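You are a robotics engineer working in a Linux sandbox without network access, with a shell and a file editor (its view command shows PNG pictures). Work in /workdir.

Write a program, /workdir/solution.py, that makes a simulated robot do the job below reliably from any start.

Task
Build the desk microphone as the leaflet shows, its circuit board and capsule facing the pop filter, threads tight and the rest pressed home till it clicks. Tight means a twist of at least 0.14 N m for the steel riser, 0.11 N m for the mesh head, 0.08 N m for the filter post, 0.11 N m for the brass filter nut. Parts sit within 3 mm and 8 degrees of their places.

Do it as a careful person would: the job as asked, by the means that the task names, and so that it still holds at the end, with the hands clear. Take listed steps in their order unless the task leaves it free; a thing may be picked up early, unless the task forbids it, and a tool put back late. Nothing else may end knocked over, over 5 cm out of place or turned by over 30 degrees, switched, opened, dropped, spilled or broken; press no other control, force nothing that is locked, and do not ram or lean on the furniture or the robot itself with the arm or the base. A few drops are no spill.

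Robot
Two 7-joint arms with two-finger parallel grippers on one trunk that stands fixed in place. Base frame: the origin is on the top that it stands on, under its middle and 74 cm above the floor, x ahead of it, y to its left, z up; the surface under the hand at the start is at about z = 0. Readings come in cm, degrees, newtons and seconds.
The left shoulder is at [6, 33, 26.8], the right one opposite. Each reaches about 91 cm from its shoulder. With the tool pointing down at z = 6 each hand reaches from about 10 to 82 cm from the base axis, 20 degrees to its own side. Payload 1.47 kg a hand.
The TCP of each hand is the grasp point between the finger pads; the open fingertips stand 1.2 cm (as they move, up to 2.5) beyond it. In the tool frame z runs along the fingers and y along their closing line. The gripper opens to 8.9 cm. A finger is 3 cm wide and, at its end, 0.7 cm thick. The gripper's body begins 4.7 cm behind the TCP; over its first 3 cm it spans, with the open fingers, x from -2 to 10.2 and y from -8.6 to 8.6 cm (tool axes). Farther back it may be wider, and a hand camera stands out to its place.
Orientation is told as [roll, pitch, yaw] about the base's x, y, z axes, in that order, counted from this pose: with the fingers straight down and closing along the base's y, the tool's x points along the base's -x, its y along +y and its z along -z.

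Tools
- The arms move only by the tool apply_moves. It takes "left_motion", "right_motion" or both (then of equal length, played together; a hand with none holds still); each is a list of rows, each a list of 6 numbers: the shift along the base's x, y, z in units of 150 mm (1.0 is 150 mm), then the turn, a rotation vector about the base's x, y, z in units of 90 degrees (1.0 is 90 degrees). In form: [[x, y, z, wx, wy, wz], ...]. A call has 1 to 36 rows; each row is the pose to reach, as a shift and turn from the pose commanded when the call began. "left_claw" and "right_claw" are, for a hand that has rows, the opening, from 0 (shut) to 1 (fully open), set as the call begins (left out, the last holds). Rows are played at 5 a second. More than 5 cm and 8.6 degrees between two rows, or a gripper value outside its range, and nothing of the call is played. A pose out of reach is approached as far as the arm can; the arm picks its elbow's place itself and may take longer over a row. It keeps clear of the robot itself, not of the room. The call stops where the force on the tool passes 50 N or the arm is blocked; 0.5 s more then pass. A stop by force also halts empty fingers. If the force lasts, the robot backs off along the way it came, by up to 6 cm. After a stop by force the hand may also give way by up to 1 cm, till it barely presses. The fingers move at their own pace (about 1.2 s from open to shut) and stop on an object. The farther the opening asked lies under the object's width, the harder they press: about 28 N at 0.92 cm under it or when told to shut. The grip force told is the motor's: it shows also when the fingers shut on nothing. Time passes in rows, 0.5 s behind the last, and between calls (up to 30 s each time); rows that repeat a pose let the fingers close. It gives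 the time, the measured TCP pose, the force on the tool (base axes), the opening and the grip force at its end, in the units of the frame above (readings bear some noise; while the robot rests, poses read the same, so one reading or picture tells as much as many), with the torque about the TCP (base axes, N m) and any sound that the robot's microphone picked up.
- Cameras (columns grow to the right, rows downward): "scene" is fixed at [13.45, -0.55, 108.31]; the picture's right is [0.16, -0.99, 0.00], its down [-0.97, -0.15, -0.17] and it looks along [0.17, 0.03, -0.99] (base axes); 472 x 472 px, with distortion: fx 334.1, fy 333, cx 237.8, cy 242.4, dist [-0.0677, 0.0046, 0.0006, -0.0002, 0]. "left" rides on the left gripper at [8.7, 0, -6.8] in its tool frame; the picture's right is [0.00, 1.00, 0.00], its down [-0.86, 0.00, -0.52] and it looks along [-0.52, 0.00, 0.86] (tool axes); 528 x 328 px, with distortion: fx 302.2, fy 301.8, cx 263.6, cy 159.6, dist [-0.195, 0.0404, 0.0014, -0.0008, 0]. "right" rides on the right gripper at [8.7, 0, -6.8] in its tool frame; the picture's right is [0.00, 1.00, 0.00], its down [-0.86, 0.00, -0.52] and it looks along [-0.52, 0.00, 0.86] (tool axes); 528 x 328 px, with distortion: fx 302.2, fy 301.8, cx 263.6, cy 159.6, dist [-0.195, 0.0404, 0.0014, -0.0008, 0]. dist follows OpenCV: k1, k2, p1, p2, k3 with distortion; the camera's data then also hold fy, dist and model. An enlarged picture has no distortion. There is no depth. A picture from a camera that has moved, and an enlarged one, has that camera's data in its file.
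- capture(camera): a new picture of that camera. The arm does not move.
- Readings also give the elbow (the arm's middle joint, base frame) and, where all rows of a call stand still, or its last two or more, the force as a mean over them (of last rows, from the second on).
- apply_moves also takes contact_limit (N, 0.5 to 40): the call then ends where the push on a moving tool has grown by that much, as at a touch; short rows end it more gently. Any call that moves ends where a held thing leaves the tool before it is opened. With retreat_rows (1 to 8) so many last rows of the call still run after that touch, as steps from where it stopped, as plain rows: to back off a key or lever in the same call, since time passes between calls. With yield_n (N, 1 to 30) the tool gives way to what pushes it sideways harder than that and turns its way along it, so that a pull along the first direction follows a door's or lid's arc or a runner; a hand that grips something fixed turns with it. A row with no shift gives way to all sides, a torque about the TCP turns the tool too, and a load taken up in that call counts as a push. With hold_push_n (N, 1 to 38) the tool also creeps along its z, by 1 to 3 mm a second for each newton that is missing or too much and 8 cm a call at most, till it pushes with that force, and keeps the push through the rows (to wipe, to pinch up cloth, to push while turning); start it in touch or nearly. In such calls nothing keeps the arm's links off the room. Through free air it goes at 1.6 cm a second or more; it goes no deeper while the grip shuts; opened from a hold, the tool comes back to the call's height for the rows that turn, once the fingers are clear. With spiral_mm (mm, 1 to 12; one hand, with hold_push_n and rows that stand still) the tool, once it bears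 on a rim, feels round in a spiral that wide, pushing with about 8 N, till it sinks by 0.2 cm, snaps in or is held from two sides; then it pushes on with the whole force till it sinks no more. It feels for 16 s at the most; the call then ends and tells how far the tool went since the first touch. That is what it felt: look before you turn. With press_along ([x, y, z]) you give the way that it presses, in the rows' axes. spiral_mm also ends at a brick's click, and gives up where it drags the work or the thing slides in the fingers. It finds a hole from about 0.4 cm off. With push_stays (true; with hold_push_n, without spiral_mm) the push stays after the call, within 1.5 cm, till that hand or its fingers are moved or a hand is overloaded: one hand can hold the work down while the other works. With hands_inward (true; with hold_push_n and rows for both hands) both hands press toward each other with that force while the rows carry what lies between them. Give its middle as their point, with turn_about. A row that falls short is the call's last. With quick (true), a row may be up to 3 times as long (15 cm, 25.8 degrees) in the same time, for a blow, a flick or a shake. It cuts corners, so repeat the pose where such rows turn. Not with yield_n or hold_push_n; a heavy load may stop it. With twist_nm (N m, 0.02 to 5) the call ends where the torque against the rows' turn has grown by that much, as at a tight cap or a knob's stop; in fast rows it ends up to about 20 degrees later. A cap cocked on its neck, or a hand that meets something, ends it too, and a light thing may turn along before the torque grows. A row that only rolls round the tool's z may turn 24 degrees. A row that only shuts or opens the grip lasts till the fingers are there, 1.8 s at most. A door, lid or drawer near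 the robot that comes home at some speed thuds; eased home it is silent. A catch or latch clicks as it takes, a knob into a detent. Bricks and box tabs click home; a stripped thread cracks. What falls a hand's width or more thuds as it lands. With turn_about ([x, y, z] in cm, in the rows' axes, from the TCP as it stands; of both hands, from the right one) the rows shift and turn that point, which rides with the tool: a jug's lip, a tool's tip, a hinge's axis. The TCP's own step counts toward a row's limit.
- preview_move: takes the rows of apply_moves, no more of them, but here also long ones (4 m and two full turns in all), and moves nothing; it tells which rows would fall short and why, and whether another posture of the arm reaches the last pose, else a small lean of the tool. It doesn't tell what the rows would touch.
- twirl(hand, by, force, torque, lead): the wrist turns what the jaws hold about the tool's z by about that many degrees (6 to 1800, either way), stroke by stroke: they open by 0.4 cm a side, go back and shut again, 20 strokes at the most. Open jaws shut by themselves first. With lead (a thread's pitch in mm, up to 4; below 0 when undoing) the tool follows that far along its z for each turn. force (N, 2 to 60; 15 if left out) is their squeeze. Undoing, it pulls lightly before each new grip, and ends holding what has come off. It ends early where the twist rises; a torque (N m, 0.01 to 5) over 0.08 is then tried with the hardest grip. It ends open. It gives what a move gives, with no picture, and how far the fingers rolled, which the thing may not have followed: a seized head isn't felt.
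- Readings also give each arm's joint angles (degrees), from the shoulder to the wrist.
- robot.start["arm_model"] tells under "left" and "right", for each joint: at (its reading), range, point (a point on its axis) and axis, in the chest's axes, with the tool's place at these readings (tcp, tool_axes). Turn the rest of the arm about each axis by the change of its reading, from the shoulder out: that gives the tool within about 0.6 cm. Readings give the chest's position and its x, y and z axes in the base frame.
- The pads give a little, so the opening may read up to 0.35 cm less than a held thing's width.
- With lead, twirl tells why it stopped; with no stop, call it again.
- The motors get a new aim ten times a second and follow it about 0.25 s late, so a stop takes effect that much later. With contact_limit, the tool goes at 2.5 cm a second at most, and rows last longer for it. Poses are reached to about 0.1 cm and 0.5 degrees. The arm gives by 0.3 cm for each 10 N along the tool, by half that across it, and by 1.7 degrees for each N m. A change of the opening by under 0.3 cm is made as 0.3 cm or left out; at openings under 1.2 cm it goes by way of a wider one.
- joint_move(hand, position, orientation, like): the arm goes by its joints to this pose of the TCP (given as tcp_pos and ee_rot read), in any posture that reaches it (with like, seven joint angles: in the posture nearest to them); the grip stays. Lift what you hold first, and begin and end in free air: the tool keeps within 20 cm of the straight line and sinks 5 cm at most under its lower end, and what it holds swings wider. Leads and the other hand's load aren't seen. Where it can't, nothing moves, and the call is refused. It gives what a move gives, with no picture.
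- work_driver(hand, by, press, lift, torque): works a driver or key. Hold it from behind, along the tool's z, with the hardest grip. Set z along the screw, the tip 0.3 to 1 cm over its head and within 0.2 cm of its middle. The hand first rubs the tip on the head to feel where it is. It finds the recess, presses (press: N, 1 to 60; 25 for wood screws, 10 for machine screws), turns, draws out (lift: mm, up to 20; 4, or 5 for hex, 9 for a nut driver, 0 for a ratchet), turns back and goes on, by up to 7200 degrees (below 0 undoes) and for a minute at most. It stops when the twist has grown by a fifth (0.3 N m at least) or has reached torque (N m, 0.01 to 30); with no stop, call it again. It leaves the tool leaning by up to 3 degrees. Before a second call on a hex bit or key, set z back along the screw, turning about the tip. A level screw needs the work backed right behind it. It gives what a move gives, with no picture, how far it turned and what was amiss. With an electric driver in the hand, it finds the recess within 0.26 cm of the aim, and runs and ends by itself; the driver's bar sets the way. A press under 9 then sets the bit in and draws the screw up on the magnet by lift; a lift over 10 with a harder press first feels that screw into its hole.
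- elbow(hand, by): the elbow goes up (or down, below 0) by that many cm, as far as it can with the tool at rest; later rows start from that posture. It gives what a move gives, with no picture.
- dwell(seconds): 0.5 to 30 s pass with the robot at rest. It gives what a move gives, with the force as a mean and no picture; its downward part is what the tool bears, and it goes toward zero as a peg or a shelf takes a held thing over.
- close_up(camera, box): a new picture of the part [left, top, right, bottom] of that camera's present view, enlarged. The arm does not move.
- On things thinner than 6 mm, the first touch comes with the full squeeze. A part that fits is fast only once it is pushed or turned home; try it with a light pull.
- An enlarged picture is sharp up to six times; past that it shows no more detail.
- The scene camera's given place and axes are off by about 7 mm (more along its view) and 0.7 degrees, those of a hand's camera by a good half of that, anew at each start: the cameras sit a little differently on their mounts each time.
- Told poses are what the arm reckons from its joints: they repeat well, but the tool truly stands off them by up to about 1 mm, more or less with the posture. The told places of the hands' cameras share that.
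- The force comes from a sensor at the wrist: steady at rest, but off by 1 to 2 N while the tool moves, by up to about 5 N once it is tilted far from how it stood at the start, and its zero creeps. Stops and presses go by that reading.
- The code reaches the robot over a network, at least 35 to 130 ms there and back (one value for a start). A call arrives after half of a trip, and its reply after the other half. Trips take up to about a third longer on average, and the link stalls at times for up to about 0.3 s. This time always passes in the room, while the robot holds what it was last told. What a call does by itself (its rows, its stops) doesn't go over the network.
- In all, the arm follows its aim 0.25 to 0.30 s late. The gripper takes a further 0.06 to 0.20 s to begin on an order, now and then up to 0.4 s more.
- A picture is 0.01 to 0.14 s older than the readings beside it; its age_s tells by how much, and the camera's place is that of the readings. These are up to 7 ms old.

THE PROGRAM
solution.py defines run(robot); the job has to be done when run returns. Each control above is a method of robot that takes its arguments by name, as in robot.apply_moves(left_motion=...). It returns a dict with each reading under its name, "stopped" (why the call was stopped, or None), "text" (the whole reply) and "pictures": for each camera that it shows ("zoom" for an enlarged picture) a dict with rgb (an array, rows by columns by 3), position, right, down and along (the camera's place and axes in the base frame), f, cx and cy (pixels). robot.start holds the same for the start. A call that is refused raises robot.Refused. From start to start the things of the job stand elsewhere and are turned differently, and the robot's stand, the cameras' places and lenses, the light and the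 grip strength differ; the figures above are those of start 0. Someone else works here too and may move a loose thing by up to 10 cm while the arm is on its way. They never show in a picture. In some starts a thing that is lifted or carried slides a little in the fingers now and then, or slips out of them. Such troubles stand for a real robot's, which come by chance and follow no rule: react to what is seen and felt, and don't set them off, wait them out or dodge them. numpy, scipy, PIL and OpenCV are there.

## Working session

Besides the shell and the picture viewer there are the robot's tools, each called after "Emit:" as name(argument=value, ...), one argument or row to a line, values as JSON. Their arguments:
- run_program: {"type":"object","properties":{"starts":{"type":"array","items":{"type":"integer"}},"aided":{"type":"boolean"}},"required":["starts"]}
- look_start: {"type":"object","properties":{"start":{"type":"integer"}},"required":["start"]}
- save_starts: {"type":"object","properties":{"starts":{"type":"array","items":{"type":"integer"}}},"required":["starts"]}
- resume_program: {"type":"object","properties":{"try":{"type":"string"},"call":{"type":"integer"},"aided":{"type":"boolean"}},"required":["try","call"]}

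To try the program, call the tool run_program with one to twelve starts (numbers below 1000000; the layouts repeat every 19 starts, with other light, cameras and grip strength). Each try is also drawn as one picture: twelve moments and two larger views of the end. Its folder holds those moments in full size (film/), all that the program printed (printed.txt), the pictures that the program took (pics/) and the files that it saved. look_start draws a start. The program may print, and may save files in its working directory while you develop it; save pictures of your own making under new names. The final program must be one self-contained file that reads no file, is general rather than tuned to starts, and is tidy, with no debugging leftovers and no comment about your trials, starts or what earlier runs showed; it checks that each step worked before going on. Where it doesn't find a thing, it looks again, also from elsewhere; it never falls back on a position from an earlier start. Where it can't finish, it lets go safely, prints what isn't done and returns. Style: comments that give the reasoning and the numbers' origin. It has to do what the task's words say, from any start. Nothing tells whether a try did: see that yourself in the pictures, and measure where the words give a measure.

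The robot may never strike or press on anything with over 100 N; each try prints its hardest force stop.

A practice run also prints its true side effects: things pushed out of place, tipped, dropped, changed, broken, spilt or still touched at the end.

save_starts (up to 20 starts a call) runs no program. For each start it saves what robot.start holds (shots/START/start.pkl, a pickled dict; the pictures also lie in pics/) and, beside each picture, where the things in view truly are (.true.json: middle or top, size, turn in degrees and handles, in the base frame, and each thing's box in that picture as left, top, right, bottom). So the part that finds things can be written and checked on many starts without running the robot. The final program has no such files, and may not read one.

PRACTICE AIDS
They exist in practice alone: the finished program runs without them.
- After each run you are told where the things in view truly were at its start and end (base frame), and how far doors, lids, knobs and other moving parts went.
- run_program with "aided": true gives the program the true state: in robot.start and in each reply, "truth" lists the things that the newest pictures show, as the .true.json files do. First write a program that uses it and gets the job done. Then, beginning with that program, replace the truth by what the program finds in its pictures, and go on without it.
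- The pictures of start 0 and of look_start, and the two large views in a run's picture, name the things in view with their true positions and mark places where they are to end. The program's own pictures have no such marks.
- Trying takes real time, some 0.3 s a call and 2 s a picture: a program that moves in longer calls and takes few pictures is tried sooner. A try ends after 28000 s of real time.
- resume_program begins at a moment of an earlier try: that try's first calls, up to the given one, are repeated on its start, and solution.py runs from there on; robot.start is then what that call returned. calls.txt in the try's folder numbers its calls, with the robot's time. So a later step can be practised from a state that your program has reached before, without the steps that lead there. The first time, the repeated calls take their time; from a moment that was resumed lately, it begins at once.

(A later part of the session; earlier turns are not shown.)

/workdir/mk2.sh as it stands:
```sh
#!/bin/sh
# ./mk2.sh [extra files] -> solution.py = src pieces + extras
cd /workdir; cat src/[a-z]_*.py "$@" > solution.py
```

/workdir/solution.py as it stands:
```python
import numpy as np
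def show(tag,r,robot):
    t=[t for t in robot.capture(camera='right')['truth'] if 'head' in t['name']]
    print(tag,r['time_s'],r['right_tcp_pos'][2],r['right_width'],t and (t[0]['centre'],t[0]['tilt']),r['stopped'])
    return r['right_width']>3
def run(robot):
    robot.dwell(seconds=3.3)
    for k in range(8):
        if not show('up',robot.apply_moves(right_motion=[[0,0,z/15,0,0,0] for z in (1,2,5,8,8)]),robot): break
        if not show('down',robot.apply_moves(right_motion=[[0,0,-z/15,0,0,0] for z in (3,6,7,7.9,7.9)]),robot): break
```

```bash
cd /workdir && wc -l src/*.py && ./mk2.sh spy.py && wc solution.py && cat spy.py
```

```text
   112 src/a_geom.py
   148 src/b_shapes.py
   111 src/c_parts.py
   188 src/d_view.py
    76 src/e_arm.py
   133 src/f_find.py
    47 src/g_lens.py
   223 src/h_hand.py
   134 src/i_room.py
   213 src/j_bench.py
   256 src/k_plan.py
    90 src/l_work.py
   332 src/m_build.py
    95 src/n_run.py
  2158 total
  2282  15623 119860 solution.py


# ---------------- development only ----------------
import pickle, sys, time, traceback, os, builtins
np.set_printoptions(precision=2, suppress=True, linewidth=200)
class S: truth = {}; n = 0; t = 0; views = []; bench = None; stack = []; seen = {}
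def log(*a):
    with open('log.txt', 'a') as f: builtins.print(f'[{S.n} {S.t:.0f}s]', *a, file=f)
def detail(*a):
    with open('detail.txt', 'a') as f: builtins.print(f'[{S.n} {S.t:.0f}s]', *a, file=f)
def print(*a):
    log('##', *a); detail('##', *a)
def _name(t):
    return t['name'].split()[-1]
class Spy:
    def __init__(self, robot):
        self.r, self.start, self.Refused = robot, robot.start, robot.Refused
    def __getattr__(self, name):
        f = getattr(self.r, name)
        def g(**k):
            S.n += 1
            try: r = f(**k)
            except self.Refused as e:
                detail(name, 'REFUSED', e); raise
            S.t = r.get('time_s', S.t)
            if r.get('truth'):
                S.truth = {_name(t): t for t in r['truth']}
                for n, t in S.truth.items():
                    old = S.seen.get(n); S.seen[n] = t
                    busy = S.bench and (n == getattr(S, 'part', None) and any(x in S.stack for x in ('build_in', 'put_down')))
                    if old and 'centre' in t and not busy and np.linalg.norm(np.subtract(t['centre'], old['centre'])) > 0.35:
                        log('   MOVES', n, old['centre'], '->', t['centre'], 'tilt', t.get('tilt'), '/'.join(S.stack))
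            if name in ('apply_moves', 'joint_move', 'dwell'):
                side = k.get('hand') or ('left' if 'left_motion' in k else 'right' if 'right_motion' in k else S.side); S.side = side
                opts = {a: (round(b, 2) if isinstance(b, float) else b) for a, b in k.items() if not a.endswith('motion') and a not in ('position', 'orientation', 'like', 'hand')}
                t = S.truth.get(getattr(S, 'part', None), {})
                heard = [l for l in r['text'].split('\n') if l.startswith('heard')]
                detail(S.stack[-1:] and S.stack[-1], name[0], side[0], len(k.get(side + '_motion', [])), opts, np.array(r[side + '_tcp_pos']), np.array(r[side + '_ee_rot']).round(1),
                       'F', np.array(r[side + '_contact_force']).round(1), 'tz', r[side + '_torque'][2], 'w', r[side + '_width'], '|', t.get('centre'), t.get('yaw'), t.get('tilt'), (r['stopped'] or '')[:70], *heard, *([f"pf {[(S.truth[n]['yaw'], S.truth[n]['tilt']) for n in ('post', 'filter') if n in S.truth]}"] if getattr(S, 'part', None) == 'nut' else []))
                if heard and 'snap' not in heard[0]: log('   HEARD', *heard, '/'.join(S.stack))
                if r['stopped'] and not ({'contact_limit', 'twist_nm', 'spiral_mm'} & set(k)): log('   STOP', r['stopped'][:120], '/'.join(S.stack))
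            if name == 'preview_move' and 'fall short' in r['text']: detail('preview', r['text'][-200:])
            return r
        return g
def err(part, T, R=None):
    t = S.truth.get(part.name)
    if t is None or T is None: return 'no truth'
    d = part.centre(T) - t['centre']
    if R is not None: d = d @ R
    s = f"{d} tilt {angle_between(T[:3, 2], Z):.1f}/{t.get('tilt', 0)}"
    if part.name in ROLLS and t.get('tilt', 0) < 20: s += f" yaw {wrap(heading(T[:3, 0]) - t['yaw'], PERIOD.get(part.name, 360)):.1f}"
    return s
def spy_on(owner, name, before=None, after=None):
    f = globals()[name] if owner is None else getattr(owner, name)
    def g(*a, **k):
        S.stack.append(name)
        try:
            pre = before(*a) if before else None
            r = f(*a, **k)
            if after: after(r, pre, *a)
            return r
        finally: S.stack.pop()
    if owner is None: globals()[name] = g
    else: setattr(owner, name, g)
_view = Hand.view
def view(self, points=None, margin=1.0):
    v = _view(self, points, margin); b = S.bench
    S.views.append(dict(n=S.n, tag='/'.join(S.stack), side=self.side, jpg=cv2.imencode('.png', v.rgb)[1], f=v.focal, c=v.centre, dist=v.dist, T=self.T, mount=self.mount, cast=self.cast, opening=self.opening, q=self.q,
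                        truth=S.truth, part=getattr(S, 'part', None), load=self.load and (self.load.part.name, *self.load[1:]), poses={p.name: p.T for p in [b.foot] + b.loose}, seats={p.name: s for p, s in b.seats.items()}))
    return v
Hand.view = view
def _take(bench, plan):
    S.part = plan.part.name
    log('TAKE', plan.part.name, plan.hand.side, plan.grips.__name__, 'at', plan.grip.T[:3, 3].round(1), 'yaw %.0f lean %.0f' % (yaw_of(plan.grip.T), angle_between(plan.grip.T[:3, 2], -Z)), 'w %.2f/%.2f' % (plan.grip.width, plan.opening))
spy_on(None, 'take', _take, lambda r, pre, b, p: log('   taken w', p.hand.opening, err(p.part, p.hand.T @ p.hand.load.G, p.hand.T[:3, :3])))
spy_on(Bench, 'confirm', None, lambda r, pre, b, h, p, riv: log('   confirm', p.name, r, len(riv), '%.2f' % p.merit, err(p, p.T, h.T[:3, :3])))
spy_on(Bench, 'identify', None, lambda r, pre, b, h, parts, o, at, *a: None if len(a) > 1 else log('   identify', at.round(0)[:2], r and f'{r.name} {r.merit:.2f} {err(r, r.T)}'))
spy_on(Hand, 'calibrate', None, lambda r, pre, h: log('   calibrate', h.side, r, (inv(TOLD_MOUNT) @ h.mount)[:3, 3], rotvec(inv(TOLD_MOUNT) @ h.mount), h.cast))
spy_on(None, 'measure_foot', None, lambda r, pre, b, h: log('   foot %.2f' % r, err(b.foot, b.foot.T, h.T[:3, :3])))
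spy_on(None, 'measure_held', lambda h, *a: err(h.load.part, h.T @ h.load.G, h.T[:3, :3]), lambda r, pre, h, *a: log('   held %.2f' % r, pre, '->', err(h.load.part, h.T @ h.load.G, h.T[:3, :3])))
def _target(r, pre, b, h, step):
    t = S.truth.get('foot')
    if t: log('   target %.2f' % r[1], (apply(r[0], [*step.xy, 0]) - (np.multiply(t['centre'], [1, 1, 0]) + rot(Z, t['yaw']) @ [step.xy[0] - 1.9, step.xy[1] - 1.0, 0])) @ h.T[:3, :3])
spy_on(None, 'measure_target', None, _target)
spy_on(None, 'insert', lambda h, s, z: S.n, lambda r, pre, h, s, z: log('   inserted', r, 'in', S.n - pre, 'calls; z %.2f' % ((h.T @ h.load.G)[2, 3] - s.sits), err(h.load.part, h.T @ h.load.G, h.T[:3, :3])))
def _built(r, pre, b, h):
    t = S.truth.get(S.part, {}); p = [p for p in b.seats if p.name == S.part][0]
    log('   BUILT', S.part, err(p, b.foot.T @ b.seats[p]))
spy_on(None, 'build_in', None, _built)
spy_on(None, 'put_down', None, lambda r, pre, b, h: log('   put down', [err(p, p.T) + str(p.T is not None and p.centre().round(0)) for p in b.loose if p.name == S.part]))
for _n in ('carry', 'measure_seated', 'square_filter', 'aim', 'press', 'let_go', 'snap_in'): spy_on(None, _n)
for _n in ('look', 'search', 'withdraw', 'park'): spy_on(Bench, _n)
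spy_on(None, 'shut_in', None, lambda r, pre, b: log('   shut in', [p.name for p in r]))
spy_on(None, 'press', None, lambda r, pre, h, z: r or log('   NO CLICK'))
for _n in ('run_down', 'draw_up', 'regrip', 'back_off'): spy_on(Wrench, _n)
def _fe(r, pre, b, h):
    t, f = S.truth.get('filter'), S.truth.get('foot')
    log('   filter_error %.1f' % r, t and f and (wrap(t['yaw'] - f['yaw']), t['tilt']))
spy_on(None, 'filter_error', None, _fe)
def _survey(r, pre, b): np.save('clutter.npy', b.clutter.filled)
spy_on(Bench, 'survey', None, _survey)
def final():
    f = S.seen.get('foot'); out = []
    if not f: return
    R = rot(Z, f['yaw']); o = np.multiply(f['centre'], [1, 1, 0]) - R @ [1.9, 1.0, 0]
    for name, step in STEPS.items():
        t = S.seen.get(name)
        if t is None: out.append(name + ':unseen'); continue
        d = (np.array(t['centre']) - o) @ R - Part(name).middle - [*step.xy, step.home]
        out.append(f"{name} {d.round(1)} t{t['tilt']}" + (f" y{wrap(t['yaw'] - f['yaw'], PERIOD.get(name, 360)):.0f}" if name in ROLLS else ''))
    log('FINAL', '; '.join(out))
_init = Bench.__init__
def init(self, robot):
    _init(self, robot); S.bench = self
Bench.__init__ = init
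_run = run
def run(robot):
    t0 = time.time()
    try: _run(Spy(robot))
    except Exception: log('CRASH', traceback.format_exc()[-1500:])
    try: final()
    except Exception: log(traceback.format_exc()[-500:])
    pickle.dump(S.views, open('views.pkl', 'wb'))
    log('END real %.0f s cpu %.0f s' % (time.time() - t0, time.process_time()), len(S.views), 'views')
```

Emit:
run_program(
  starts=[22,23,27,29,30,35,36,21,37,34,26,31],
  aided=true,
)

```text
start 22: the program ran to its end; ended at 1482 s after 865 calls; force stops 0; side effects: none; picture: runs/044_start22/film.png
truly, at the start (base frame, cm): cast microphone foot middle [36.4, 3.0, 1.4], turned 11.0 degrees; circuit board middle [46.6, 22.0, 2.0], turned 3.0 degrees; blue body sleeve middle [40.7, 40.5, 2.5], turned 154.0 degrees; red trim ring middle [8.7, -5.5, 0.3], turned 137.0 degrees; pop filter middle [38.7, -19.4, 3.9], turned 115.0 degrees; steel riser middle [18.8, 11.3, 1.1], turned 11.0 degrees; shock mount middle [34.9, 29.5, 1.3], turned -44.0 degrees; microphone frame middle [20.8, -2.8, 2.0], turned 64.0 degrees; copper capsule deck middle [53.5, -4.2, 1.4], turned 50.0 degrees; gold capsule middle [39.6, -27.6, 0.7], turned 169.0 degrees; mesh head middle [61.8, -4.2, 2.1], turned 28.0 degrees; filter post middle [45.3, -9.3, 7.2], turned -94.0 degrees; brass filter nut middle [29.3, -10.9, 0.7], turned -114.0 degrees; leaflet middle [63.3, 29.1, 13.3], turned -96.0 degrees
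truly, at the end (base frame, cm): cast microphone foot middle [36.4, 3.0, 1.4], turned 11.0 degrees; blue body sleeve middle [34.7, 1.7, 11.8], turned 165.0 degrees; red trim ring middle [34.7, 1.7, 14.9], turned -152.0 degrees; pop filter middle [42.1, 4.7, 17.7], turned 12.0 degrees; steel riser middle [34.7, 1.7, 4.1], turned 8.0 degrees; shock mount middle [34.7, 1.7, 6.9], turned -33.0 degrees; microphone frame middle [34.7, 1.7, 10.6], turned 11.0 degrees; copper capsule deck middle [34.7, 1.7, 15.3], turned 60.0 degrees; mesh head middle [34.7, 1.7, 17.9], turned 177.0 degrees; filter post middle [41.3, 8.6, 8.8], turned -73.0 degrees; brass filter nut middle [41.3, 8.6, 15.6], turned -135.0 degrees
truly, parts that move: solder station heat knob turns from 0 (shut) to 270 (open) degrees: 0 at the start, 0 to 0 on the way, 0 at the end

start 23: the program ran to its end; ended at 3168 s after 1949 calls; force stops 0; side effects: none; picture: runs/044_start23/film.png
truly, at the start (base frame, cm): cast microphone foot middle [20.1, -3.8, 1.4], turned 119.0 degrees; circuit board middle [33.1, 5.0, 2.0], turned 164.0 degrees; blue body sleeve middle [38.3, 27.9, 2.5], turned 168.0 degrees; red trim ring middle [46.6, -23.3, 0.3], turned 134.0 degrees; pop filter middle [25.1, -37.6, 3.9], turned 0.0 degrees; steel riser middle [31.8, -27.8, 1.1], turned -71.0 degrees; shock mount middle [16.8, 23.9, 1.3], turned 42.0 degrees; microphone frame middle [39.9, -12.8, 2.0], turned 166.0 degrees; copper capsule deck middle [42.7, 10.4, 1.4], turned -59.0 degrees; gold capsule middle [54.8, -13.5, 0.7], turned 15.0 degrees; mesh head middle [15.2, -25.4, 2.1], turned 127.0 degrees; filter post middle [38.6, -20.9, 7.2], turned -59.0 degrees; brass filter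 nut middle [33.5, -18.9, 0.7], turned 89.0 degrees; leaflet middle [64.5, 14.1, 13.3], turned -101.0 degrees; solder station heat knob middle [63.0, -54.1, 2.8], turned to 0.0 degrees (shut 0.0, open 270.0)
truly, at the end (base frame, cm): cast microphone foot middle [25.2, -2.8, 1.4], turned 117.0 degrees; blue body sleeve middle [27.0, -4.1, 11.8], turned -77.0 degrees; red trim ring middle [27.0, -4.1, 14.9], turned -109.0 degrees; pop filter middle [25.1, -37.6, 3.9], turned 0.0 degrees; steel riser middle [27.0, -4.1, 4.1], turned -47.0 degrees; shock mount middle [27.0, -4.1, 6.9], turned 158.0 degrees; microphone frame middle [27.0, -4.1, 10.6], turned -63.0 degrees; mesh head middle [27.0, -4.1, 17.9], turned 26.0 degrees; filter post middle [18.5, 0.3, 9.1], turned 23.0 degrees; brass filter nut middle [33.5, -18.9, 0.7], turned 89.0 degrees
truly, parts that move: solder station heat knob turns from 0 (shut) to 270 (open) degrees: 0 at the start, 0 to 0 on the way, 0 at the end

start 27: the program ran to its end; ended at 1625 s after 984 calls; force stops 0; side effects: none; picture: runs/044_start27/film.png
truly, at the start (base frame, cm): cast microphone foot middle [36.5, 10.7, 1.4], turned -107.0 degrees; circuit board middle [50.3, 44.7, 2.0], turned 59.0 degrees; blue body sleeve middle [35.1, 25.7, 2.5], turned -94.0 degrees; red trim ring middle [25.1, 26.5, 0.3], turned 70.0 degrees; pop filter middle [61.4, -11.4, 3.9], turned -34.0 degrees; steel riser middle [45.2, 37.8, 1.1], turned 2.0 degrees; shock mount middle [49.3, 53.7, 1.3], turned 77.0 degrees; microphone frame middle [43.3, 29.1, 2.0], turned 177.0 degrees; copper capsule deck middle [49.8, 4.5, 1.4], turned -177.0 degrees; gold capsule middle [53.7, -19.7, 0.7], turned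 62.0 degrees; mesh head middle [34.8, -2.7, 2.1], turned -2.0 degrees; filter post middle [51.2, -1.6, 7.2], turned -67.0 degrees; brass filter nut middle [24.3, 6.1, 0.7], turned 103.0 degrees; leaflet middle [67.3, 30.7, 13.3], turned -88.0 degrees; parts bin middle [66.0, 75.0, 6.3], turned -93.0 degrees
truly, at the end (base frame, cm): cast microphone foot middle [36.5, 10.7, 1.4], turned -107.0 degrees; blue body sleeve middle [36.1, 12.8, 11.8], turned 159.0 degrees; red trim ring middle [36.1, 12.8, 14.9], turned -164.0 degrees; pop filter middle [35.4, 4.7, 17.7], turned -107.0 degrees; steel riser middle [36.1, 12.8, 4.1], turned 88.0 degrees; shock mount middle [36.1, 12.8, 6.9], turned -31.0 degrees; microphone frame middle [36.1, 12.8, 10.6], turned -108.0 degrees; copper capsule deck middle [36.1, 12.8, 15.3], turned 74.0 degrees; mesh head middle [36.1, 12.8, 17.9], turned 70.0 degrees; filter post middle [39.1, 3.7, 8.8], turned 13.0 degrees; brass filter nut middle [39.1, 3.7, 15.6], turned -86.0 degrees
truly, parts that move: solder station heat knob turns from 0 (shut) to 270 (open) degrees: 0 at the start, 0 to 0 on the way, 0 at the end

start 29: the program ran to its end; ended at 738 s after 460 calls; force stops 0; side effects: none; picture: runs/044_start29/film.png
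truly, at the start (base frame, cm): cast microphone foot middle [28.2, 2.2, 1.4], turned -106.0 degrees; circuit board middle [33.9, 36.4, 2.0], turned -161.0 degrees; blue body sleeve middle [27.7, 43.7, 2.5], turned -161.0 degrees; pop filter middle [49.8, -2.5, 3.9], turned -164.0 degrees; steel riser middle [15.7, 25.8, 1.1], turned -159.0 degrees; shock mount middle [38.8, 20.3, 1.3], turned 71.0 degrees; microphone frame middle [24.0, 19.7, 2.0], turned -57.0 degrees; copper capsule deck middle [25.7, -32.0, 1.4], turned -88.0 degrees; gold capsule middle [43.0, -35.9, 0.7], turned -169.0 degrees; filter post middle [39.0, -14.7, 7.2], turned -80.0 degrees; brass filter nut middle [29.2, -25.1, 0.7], turned -172.0 degrees; solder station heat knob middle [58.0, -49.1, 2.8], turned to 0.0 degrees (shut 0.0, open 270.0); solder station middle [65.2, -55.2, 6.8], turned -100.0 degrees; leaflet middle [61.5, 28.3, 13.3], turned -91.0 degrees
truly, at the end (base frame, cm): cast microphone foot middle [28.2, 2.2, 1.4], turned -106.0 degrees; circuit board middle [27.8, 4.3, 11.8], turned 73.0 degrees; blue body sleeve middle [25.2, 20.2, 2.5], turned 103.0 degrees; red trim ring middle [17.5, -43.0, 0.3], turned 28.0 degrees; pop filter middle [49.8, -2.5, 3.9], turned -164.0 degrees; steel riser middle [27.8, 4.3, 4.1], turned -71.0 degrees; shock mount middle [27.8, 4.3, 6.9], turned -35.0 degrees; microphone frame middle [27.8, 4.3, 10.6], turned -107.0 degrees; copper capsule deck middle [25.7, -32.0, 1.4], turned -88.0 degrees; gold capsule middle [43.0, -35.9, 0.7], turned -169.0 degrees; mesh head middle [14.5, -11.0, 2.1], turned 86.0 degrees; filter post middle [39.0, -14.7, 7.2], turned -80.0 degrees; brass filter nut middle [29.2, -25.1, 0.7], turned -172.0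 degrees
truly, parts that move: solder station heat knob turns from 0 (shut) to 270 (open) degrees: 0 at the start, 0 to 0 on the way, 0 at the end

start 30: the program ran to its end; ended at 1627 s after 982 calls; force stops 0; side effects: none; picture: runs/044_start30/film.png
truly, at the start (base frame, cm): cast microphone foot middle [17.1, 9.2, 1.4], turned 160.0 degrees; circuit board middle [44.0, 16.5, 2.0], turned -58.0 degrees; blue body sleeve middle [39.5, 32.4, 2.5], turned -42.0 degrees; red trim ring middle [36.6, -8.8, 0.3], turned 144.0 degrees; pop filter middle [10.4, -20.5, 3.9], turned -160.0 degrees; steel riser middle [31.6, 26.8, 1.1], turned -151.0 degrees; shock mount middle [21.5, -9.5, 1.3], turned 135.0 degrees; microphone frame middle [47.3, 5.3, 2.0], turned 74.0 degrees; copper capsule deck middle [34.5, 0.6, 1.4], turned -24.0 degrees; gold capsule middle [36.4, -33.2, 0.7], turned 172.0 degrees; mesh head middle [55.9, -16.1, 2.1], turned -14.0 degrees; filter post middle [42.8, -16.6, 7.2], turned -124.0 degrees; brass filter nut middle [29.8, -20.0, 0.7], turned 11.0 degrees; leaflet middle [67.2, 14.4, 13.3], turned -89.0 degrees; solder station heat knob middle [63.0, -54.1, 2.8], turned to 0.0 degrees (shut 0.0, open 270.0)
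truly, at the end (base frame, cm): cast microphone foot middle [17.0, 9.1, 1.4], turned 159.0 degrees; blue body sleeve middle [19.1, 9.4, 11.8], turned 117.0 degrees; red trim ring middle [19.1, 9.3, 14.9], turned -57.0 degrees; pop filter middle [11.1, 10.6, 17.7], turned 161.0 degrees; steel riser middle [19.1, 9.3, 4.1], turned 77.0 degrees; shock mount middle [19.1, 9.3, 6.9], turned -66.0 degrees; microphone frame middle [19.1, 9.3, 10.6], turned -21.0 degrees; copper capsule deck middle [19.1, 9.3, 15.3], turned 135.0 degrees; mesh head middle [19.1, 9.3, 17.9], turned 64.0 degrees; filter post middle [9.9, 6.9, 8.8], turned -94.0 degrees; brass filter nut middle [9.9, 6.9, 15.6], turned 141.0 degrees
truly, parts that move: solder station heat knob turns from 0 (shut) to 270 (open) degrees: 0 at the start, 0 to 0 on the way, 0 at the end

start 35: the program ran to its end; ended at 1552 s after 911 calls; force stops 0; side effects: none; picture: runs/044_start35/film.png
truly, at the start (base frame, cm): cast microphone foot middle [31.4, -3.7, 1.4], turned -138.0 degrees; circuit board middle [23.9, 18.7, 2.0], turned 77.0 degrees; blue body sleeve middle [35.2, 20.5, 2.5], turned 84.0 degrees; red trim ring middle [25.2, -28.6, 0.3], turned -110.0 degrees; pop filter middle [48.7, -16.8, 3.9], turned 104.0 degrees; steel riser middle [48.4, 2.2, 1.1], turned -149.0 degrees; shock mount middle [41.6, 28.8, 1.3], turned -58.0 degrees; microphone frame middle [21.8, 33.6, 2.0], turned -26.0 degrees; copper capsule deck middle [33.0, -26.8, 1.4], turned 74.0 degrees; gold capsule middle [43.8, -26.1, 0.7], turned 94.0 degrees; mesh head middle [64.3, -8.8, 2.1], turned 75.0 degrees; filter post middle [55.1, -6.8, 7.2], turned -83.0 degrees; brass filter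 nut middle [28.9, -20.1, 0.7], turned -36.0 degrees; solder station heat knob middle [63.0, -44.1, 2.8], turned to 0.0 degrees (shut 0.0, open 270.0); solder station middle [70.2, -50.2, 6.8], turned -100.0 degrees; leaflet middle [67.9, 25.9, 13.3], turned -90.0 degrees
truly, at the end (base frame, cm): cast microphone foot middle [31.4, -3.7, 1.4], turned -138.0 degrees; blue body sleeve middle [32.2, -1.7, 11.8], turned -55.0 degrees; red trim ring middle [32.2, -1.7, 14.9], turned 111.0 degrees; pop filter middle [27.4, -8.3, 17.7], turned -137.0 degrees; steel riser middle [32.2, -1.7, 4.1], turned -132.0 degrees; shock mount middle [32.2, -1.7, 6.9], turned 163.0 degrees; microphone frame middle [32.2, -1.7, 10.6], turned 42.0 degrees; copper capsule deck middle [32.2, -1.7, 15.3], turned -53.0 degrees; mesh head middle [32.2, -1.7, 17.9], turned -132.0 degrees; filter post middle [30.1, -11.1, 8.8], turned 130.0 degrees; brass filter nut middle [30.1, -11.1, 15.6], turned -18.0 degrees
truly, parts that move: solder station heat knob turns from 0 (shut) to 270 (open) degrees: 0 at the start, 0 to 0 on the way, 0 at the end

start 36: the program ran to its end; ended at 1447 s after 865 calls; force stops 0; side effects: none; picture: runs/044_start36/film.png
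truly, at the start (base frame, cm): cast microphone foot middle [24.4, 9.2, 1.4], turned 3.0 degrees; circuit board middle [17.0, 24.1, 2.0], turned 0.0 degrees; blue body sleeve middle [9.2, 7.4, 2.5], turned -33.0 degrees; red trim ring middle [38.3, 6.3, 0.3], turned -65.0 degrees; pop filter middle [48.2, -23.1, 3.9], turned 130.0 degrees; steel riser middle [41.8, -0.1, 1.1], turned 174.0 degrees; shock mount middle [49.5, 33.2, 1.3], turned 142.0 degrees; microphone frame middle [38.1, 18.9, 2.0], turned -28.0 degrees; copper capsule deck middle [23.1, -2.7, 1.4], turned -21.0 degrees; gold capsule middle [31.3, -4.5, 0.7], turned 44.0 degrees; mesh head middle [8.9, -8.0, 2.1], turned -77.0 degrees; filter post middle [48.1, -6.3, 7.2], turned -122.0 degrees; brass filter nut middle [49.0, -40.5, 0.7], turned 136.0 degrees; leaflet middle [67.0, 16.5, 13.3], turned -93.0 degrees
truly, at the end (base frame, cm): cast microphone foot middle [24.4, 9.2, 1.4], turned 3.0 degrees; blue body sleeve middle [22.6, 8.2, 11.8], turned -30.0 degrees; red trim ring middle [22.6, 8.2, 14.9], turned -62.0 degrees; pop filter middle [30.4, 10.1, 17.7], turned 3.0 degrees; steel riser middle [22.5, 8.1, 4.1], turned 144.0 degrees; shock mount middle [22.5, 8.1, 6.9], turned 144.0 degrees; microphone frame middle [22.5, 8.1, 10.6], turned -177.0 degrees; copper capsule deck middle [22.5, 8.1, 15.3], turned -18.0 degrees; gold capsule middle [22.5, 8.1, 17.8], turned -177.0 degrees; mesh head middle [22.5, 8.1, 17.9], turned 177.0 degrees; filter post middle [30.1, 14.1, 8.8], turned -109.0 degrees; brass filter nut middle [30.1, 14.1, 15.6], turned -117.0 degrees
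truly, parts that move: solder station heat knob turns from 0 (shut) to 270 (open) degrees: 0 at the start, 0 to 0 on the way, 0 at the end

start 21: the program ran to its end; ended at 1450 s after 852 calls; force stops 0; side effects: none; picture: runs/044_start21/film.png
truly, at the start (base frame, cm): cast microphone foot middle [19.1, -13.2, 1.4], turned 15.0 degrees; circuit board middle [28.6, 7.8, 2.0], turned -62.0 degrees; blue body sleeve middle [33.0, 20.6, 2.5], turned 120.0 degrees; red trim ring middle [38.9, -48.4, 0.3], turned -51.0 degrees; pop filter middle [39.3, -0.6, 3.9], turned -100.0 degrees; steel riser middle [20.8, 4.4, 1.1], turned -44.0 degrees; shock mount middle [31.3, 31.0, 1.3], turned 39.0 degrees; microphone frame middle [43.5, -11.9, 2.0], turned -126.0 degrees; copper capsule deck middle [52.6, -7.0, 1.4], turned -47.0 degrees; gold capsule middle [22.7, -31.8, 0.7], turned 10.0 degrees; mesh head middle [34.4, -23.3, 2.1], turned -49.0 degrees; filter post middle [45.3, -20.3, 7.2], turned -53.0 degrees; brass filter nut middle [33.0, -13.7, 0.7], turned -132.0 degrees; solder station heat knob middle [58.0, -54.1, 2.8], turned to 0.0 degrees (shut 0.0, open 270.0); leaflet middle [60.5, 20.1, 13.3], turned -86.0 degrees; solder station middle [65.2, -60.2, 6.8], turned -100.0 degrees
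truly, at the end (base frame, cm): cast microphone foot middle [19.2, -13.2, 1.4], turned 14.0 degrees; blue body sleeve middle [17.6, -14.6, 11.8], turned 134.0 degrees; red trim ring middle [17.6, -14.6, 14.9], turned -43.0 degrees; pop filter middle [24.8, -11.1, 17.7], turned 15.0 degrees; steel riser middle [17.6, -14.6, 4.1], turned 94.0 degrees; shock mount middle [17.6, -14.6, 6.9], turned 53.0 degrees; microphone frame middle [17.6, -14.6, 10.6], turned -167.0 degrees; copper capsule deck middle [17.6, -14.6, 15.3], turned -2.0 degrees; mesh head middle [17.6, -14.6, 17.9], turned -39.0 degrees; filter post middle [23.8, -7.3, 8.8], turned 61.0 degrees; brass filter nut middle [23.8, -7.3, 15.6], turned -63.0 degrees
truly, parts that move: solder station heat knob turns from 0 (shut) to 270 (open) degrees: 0 at the start, 0 to 0 on the way, 0 at the end

start 37: the program ran to its end; ended at 1636 s after 929 calls; force stops 0; side effects: none; picture: runs/044_start37/film.png
truly, at the start (base frame, cm): cast microphone foot middle [20.5, -1.2, 1.4], turned -5.0 degrees; circuit board middle [34.2, 28.0, 2.0], turned 169.0 degrees; blue body sleeve middle [34.7, 11.7, 2.5], turned 63.0 degrees; red trim ring middle [19.9, -32.9, 0.3], turned 170.0 degrees; steel riser middle [14.6, 15.1, 1.1], turned -159.0 degrees; shock mount middle [34.9, 36.6, 1.3], turned 161.0 degrees; microphone frame middle [34.4, -5.8, 2.0], turned -56.0 degrees; copper capsule deck middle [43.2, -13.6, 1.4], turned -110.0 degrees; gold capsule middle [36.5, 4.6, 0.7], turned -103.0 degrees; mesh head middle [10.1, -19.6, 2.1], turned -12.0 degrees; filter post middle [26.6, -24.3, 7.2], turned -86.0 degrees; brass filter nut middle [24.6, -14.5, 0.7], turned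 -4.0 degrees; leaflet middle [58.5, 14.9, 13.3], turned -90.0 degrees
truly, at the end (base frame, cm): cast microphone foot middle [20.5, -1.2, 1.4], turned -6.0 degrees; blue body sleeve middle [18.5, -2.0, 11.8], turned 58.0 degrees; red trim ring middle [18.5, -2.0, 14.9], turned 84.0 degrees; pop filter middle [26.5, -1.0, 17.7], turned -5.0 degrees; steel riser middle [18.5, -2.0, 4.1], turned 36.0 degrees; shock mount middle [18.5, -2.0, 6.9], turned 156.0 degrees; microphone frame middle [18.5, -2.0, 10.6], turned -6.0 degrees; copper capsule deck middle [18.5, -2.0, 15.3], turned -116.0 degrees; mesh head middle [18.5, -2.0, 17.9], turned -50.0 degrees; filter post middle [26.8, 2.8, 8.8], turned 69.0 degrees; brass filter nut middle [26.8, 2.8, 15.6], turned -29.0 degrees
truly, parts that move: solder station heat knob turns from 0 (shut) to 270 (open) degrees: 0 at the start, 0 to 0 on the way, 0 at the end

start 34: the program ran to its end; ended at 1413 s after 849 calls; force stops 0; side effects: none; picture: runs/044_start34/film.png
truly, at the start (base frame, cm): cast microphone foot middle [39.4, 1.2, 1.4], turned -156.0 degrees; circuit board middle [36.6, 35.2, 2.0], turned 179.0 degrees; blue body sleeve middle [38.4, 51.7, 2.5], turned 53.0 degrees; red trim ring middle [18.2, 10.4, 0.3], turned 125.0 degrees; pop filter middle [22.9, -29.6, 3.9], turned -12.0 degrees; steel riser middle [27.2, 19.5, 1.1], turned -7.0 degrees; shock mount middle [15.0, 22.1, 1.3], turned 118.0 degrees; microphone frame middle [40.9, 25.4, 2.0], turned 94.0 degrees; copper capsule deck middle [24.5, -16.5, 1.4], turned -60.0 degrees; gold capsule middle [46.6, -23.0, 0.7], turned -83.0 degrees; mesh head middle [14.8, -23.9, 2.1], turned 37.0 degrees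; filter post middle [52.3, -12.8, 7.2], turned -57.0 degrees; brass filter nut middle [26.5, -9.5, 0.7], turned 81.0 degrees; leaflet middle [64.0, 17.4, 13.3], turned -93.0 degrees; solder station heat knob middle [63.0, -44.1, 2.8], turned to 0.0 degrees (shut 0.0, open 270.0)
truly, at the end (base frame, cm): cast microphone foot middle [39.4, 1.2, 1.4], turned -156.0 degrees; blue body sleeve middle [40.8, 2.9, 11.8], turned -104.0 degrees; red trim ring middle [40.8, 2.9, 14.9], turned -31.0 degrees; pop filter middle [34.2, -1.8, 17.7], turned -156.0 degrees; steel riser middle [40.8, 2.9, 4.1], turned 60.0 degrees; shock mount middle [40.8, 2.9, 6.9], turned -38.0 degrees; microphone frame middle [40.8, 2.9, 10.6], turned -157.0 degrees; copper capsule deck middle [40.8, 2.9, 15.3], turned 164.0 degrees; mesh head middle [40.8, 2.9, 17.9], turned -32.0 degrees; filter post middle [35.9, -5.4, 8.8], turned -34.0 degrees; brass filter nut middle [35.9, -5.4, 15.6], turned 76.0 degrees
truly, parts that move: solder station heat knob turns from 0 (shut) to 270 (open) degrees: 0 at the start, 0 to 0 on the way, 0 at the end

start 26: the program ran to its end; ended at 1465 s after 892 calls; force stops 0; side effects: none; picture: runs/044_start26/film.png
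truly, at the start (base frame, cm): cast microphone foot middle [29.0, 16.2, 1.4], turned -24.0 degrees; circuit board middle [44.8, 26.9, 2.0], turned 104.0 degrees; blue body sleeve middle [24.4, 30.3, 2.5], turned 93.0 degrees; red trim ring middle [30.5, -15.1, 0.3], turned -19.0 degrees; pop filter middle [28.9, -4.7, 3.9], turned 111.0 degrees; steel riser middle [26.0, 45.9, 1.1], turned -91.0 degrees; shock mount middle [46.4, 36.7, 1.3], turned -135.0 degrees; microphone frame middle [35.0, 32.7, 2.0], turned -127.0 degrees; copper capsule deck middle [49.7, 16.4, 1.4], turned 107.0 degrees; gold capsule middle [40.3, -19.2, 0.7], turned -40.0 degrees; mesh head middle [48.8, -7.1, 2.1], turned 121.0 degrees; filter post middle [56.3, -2.3, 7.2], turned -53.0 degrees; brass filter nut middle [30.2, -29.3, 0.7], turned -127.0 degrees; leaflet middle [66.1, 28.5, 13.3], turned -94.0 degrees; solder station heat knob middle [63.0, -39.1, 2.8], turned to 0.0 degrees (shut 0.0, open 270.0); solder station middle [70.2, -45.2, 6.8], turned -100.0 degrees
truly, at the end (base frame, cm): cast microphone foot middle [29.0, 16.2, 1.4], turned -24.0 degrees; blue body sleeve middle [26.9, 16.0, 11.8], turned 69.0 degrees; red trim ring middle [26.8, 16.0, 14.9], turned -43.0 degrees; pop filter middle [34.7, 14.5, 17.7], turned -23.0 degrees; steel riser middle [26.8, 16.1, 4.1], turned 176.0 degrees; shock mount middle [26.8, 16.1, 6.9], turned -161.0 degrees; microphone frame middle [26.8, 16.1, 10.6], turned 156.0 degrees; copper capsule deck middle [26.8, 16.1, 15.3], turned 93.0 degrees; mesh head middle [26.8, 16.1, 17.9], turned 115.0 degrees; filter post middle [36.2, 18.1, 8.8], turned 33.0 degrees; brass filter nut middle [36.2, 18.1, 15.6], turned -74.0 degrees
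truly, parts that move: solder station heat knob turns from 0 (shut) to 270 (open) degrees: 0 at the start, 0 to 0 on the way, 0 at the end

start 31: the program ran to its end; ended at 1500 s after 924 calls; force stops 0; side effects: none; picture: runs/044_start31/film.png
truly, at the start (base frame, cm): cast microphone foot middle [33.4, -4.0, 1.4], turned -94.0 degrees; circuit board middle [47.3, -1.0, 2.0], turned 101.0 degrees; blue body sleeve middle [37.5, 15.1, 2.5], turned 9.0 degrees; red trim ring middle [38.5, -28.8, 0.3], turned -75.0 degrees; pop filter middle [56.8, -33.9, 3.9], turned 60.0 degrees; steel riser middle [26.4, -22.5, 1.1], turned 39.0 degrees; shock mount middle [55.0, -6.3, 1.3], turned -9.0 degrees; microphone frame middle [48.5, 8.1, 2.0], turned 72.0 degrees; copper capsule deck middle [20.9, -7.4, 1.4], turned 159.0 degrees; gold capsule middle [37.5, -19.9, 0.7], turned 51.0 degrees; mesh head middle [44.1, -9.0, 2.1], turned -92.0 degrees; filter post middle [49.1, -16.4, 7.2], turned -94.0 degrees; brass filter nut middle [40.0, -51.8, 0.7], turned -52.0 degrees; solder station heat knob middle [63.0, -54.1, 2.8], turned to 0.0 degrees (shut 0.0, open 270.0); solder station middle [70.2, -60.2, 6.8], turned -100.0 degrees; leaflet middle [67.1, 19.9, 13.3], turned -89.0 degrees
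truly, at the end (base frame, cm): cast microphone foot middle [33.4, -4.1, 1.4], turned -94.0 degrees; blue body sleeve middle [32.6, -2.1, 11.8], turned -85.0 degrees; red trim ring middle [32.5, -2.1, 14.9], turned -164.0 degrees; pop filter middle [33.7, -10.2, 17.7], turned -93.0 degrees; steel riser middle [32.6, -2.1, 4.1], turned 150.0 degrees; shock mount middle [32.6, -2.1, 6.9], turned -104.0 degrees; microphone frame middle [32.6, -2.1, 10.6], turned 86.0 degrees; copper capsule deck middle [32.6, -2.1, 15.3], turned 64.0 degrees; gold capsule middle [32.6, -2.1, 17.8], turned 86.0 degrees; mesh head middle [32.6, -2.1, 17.9], turned -26.0 degrees; filter post middle [37.6, -10.3, 8.8], turned 16.0 degrees; brass filter nut middle [37.6, -10.3, 15.6], turned -22.0 degrees
truly, parts that move: solder station heat knob turns from 0 (shut) to 270 (open) degrees: 0 at the start, 0 to 0 on the way, 0 at the end
```

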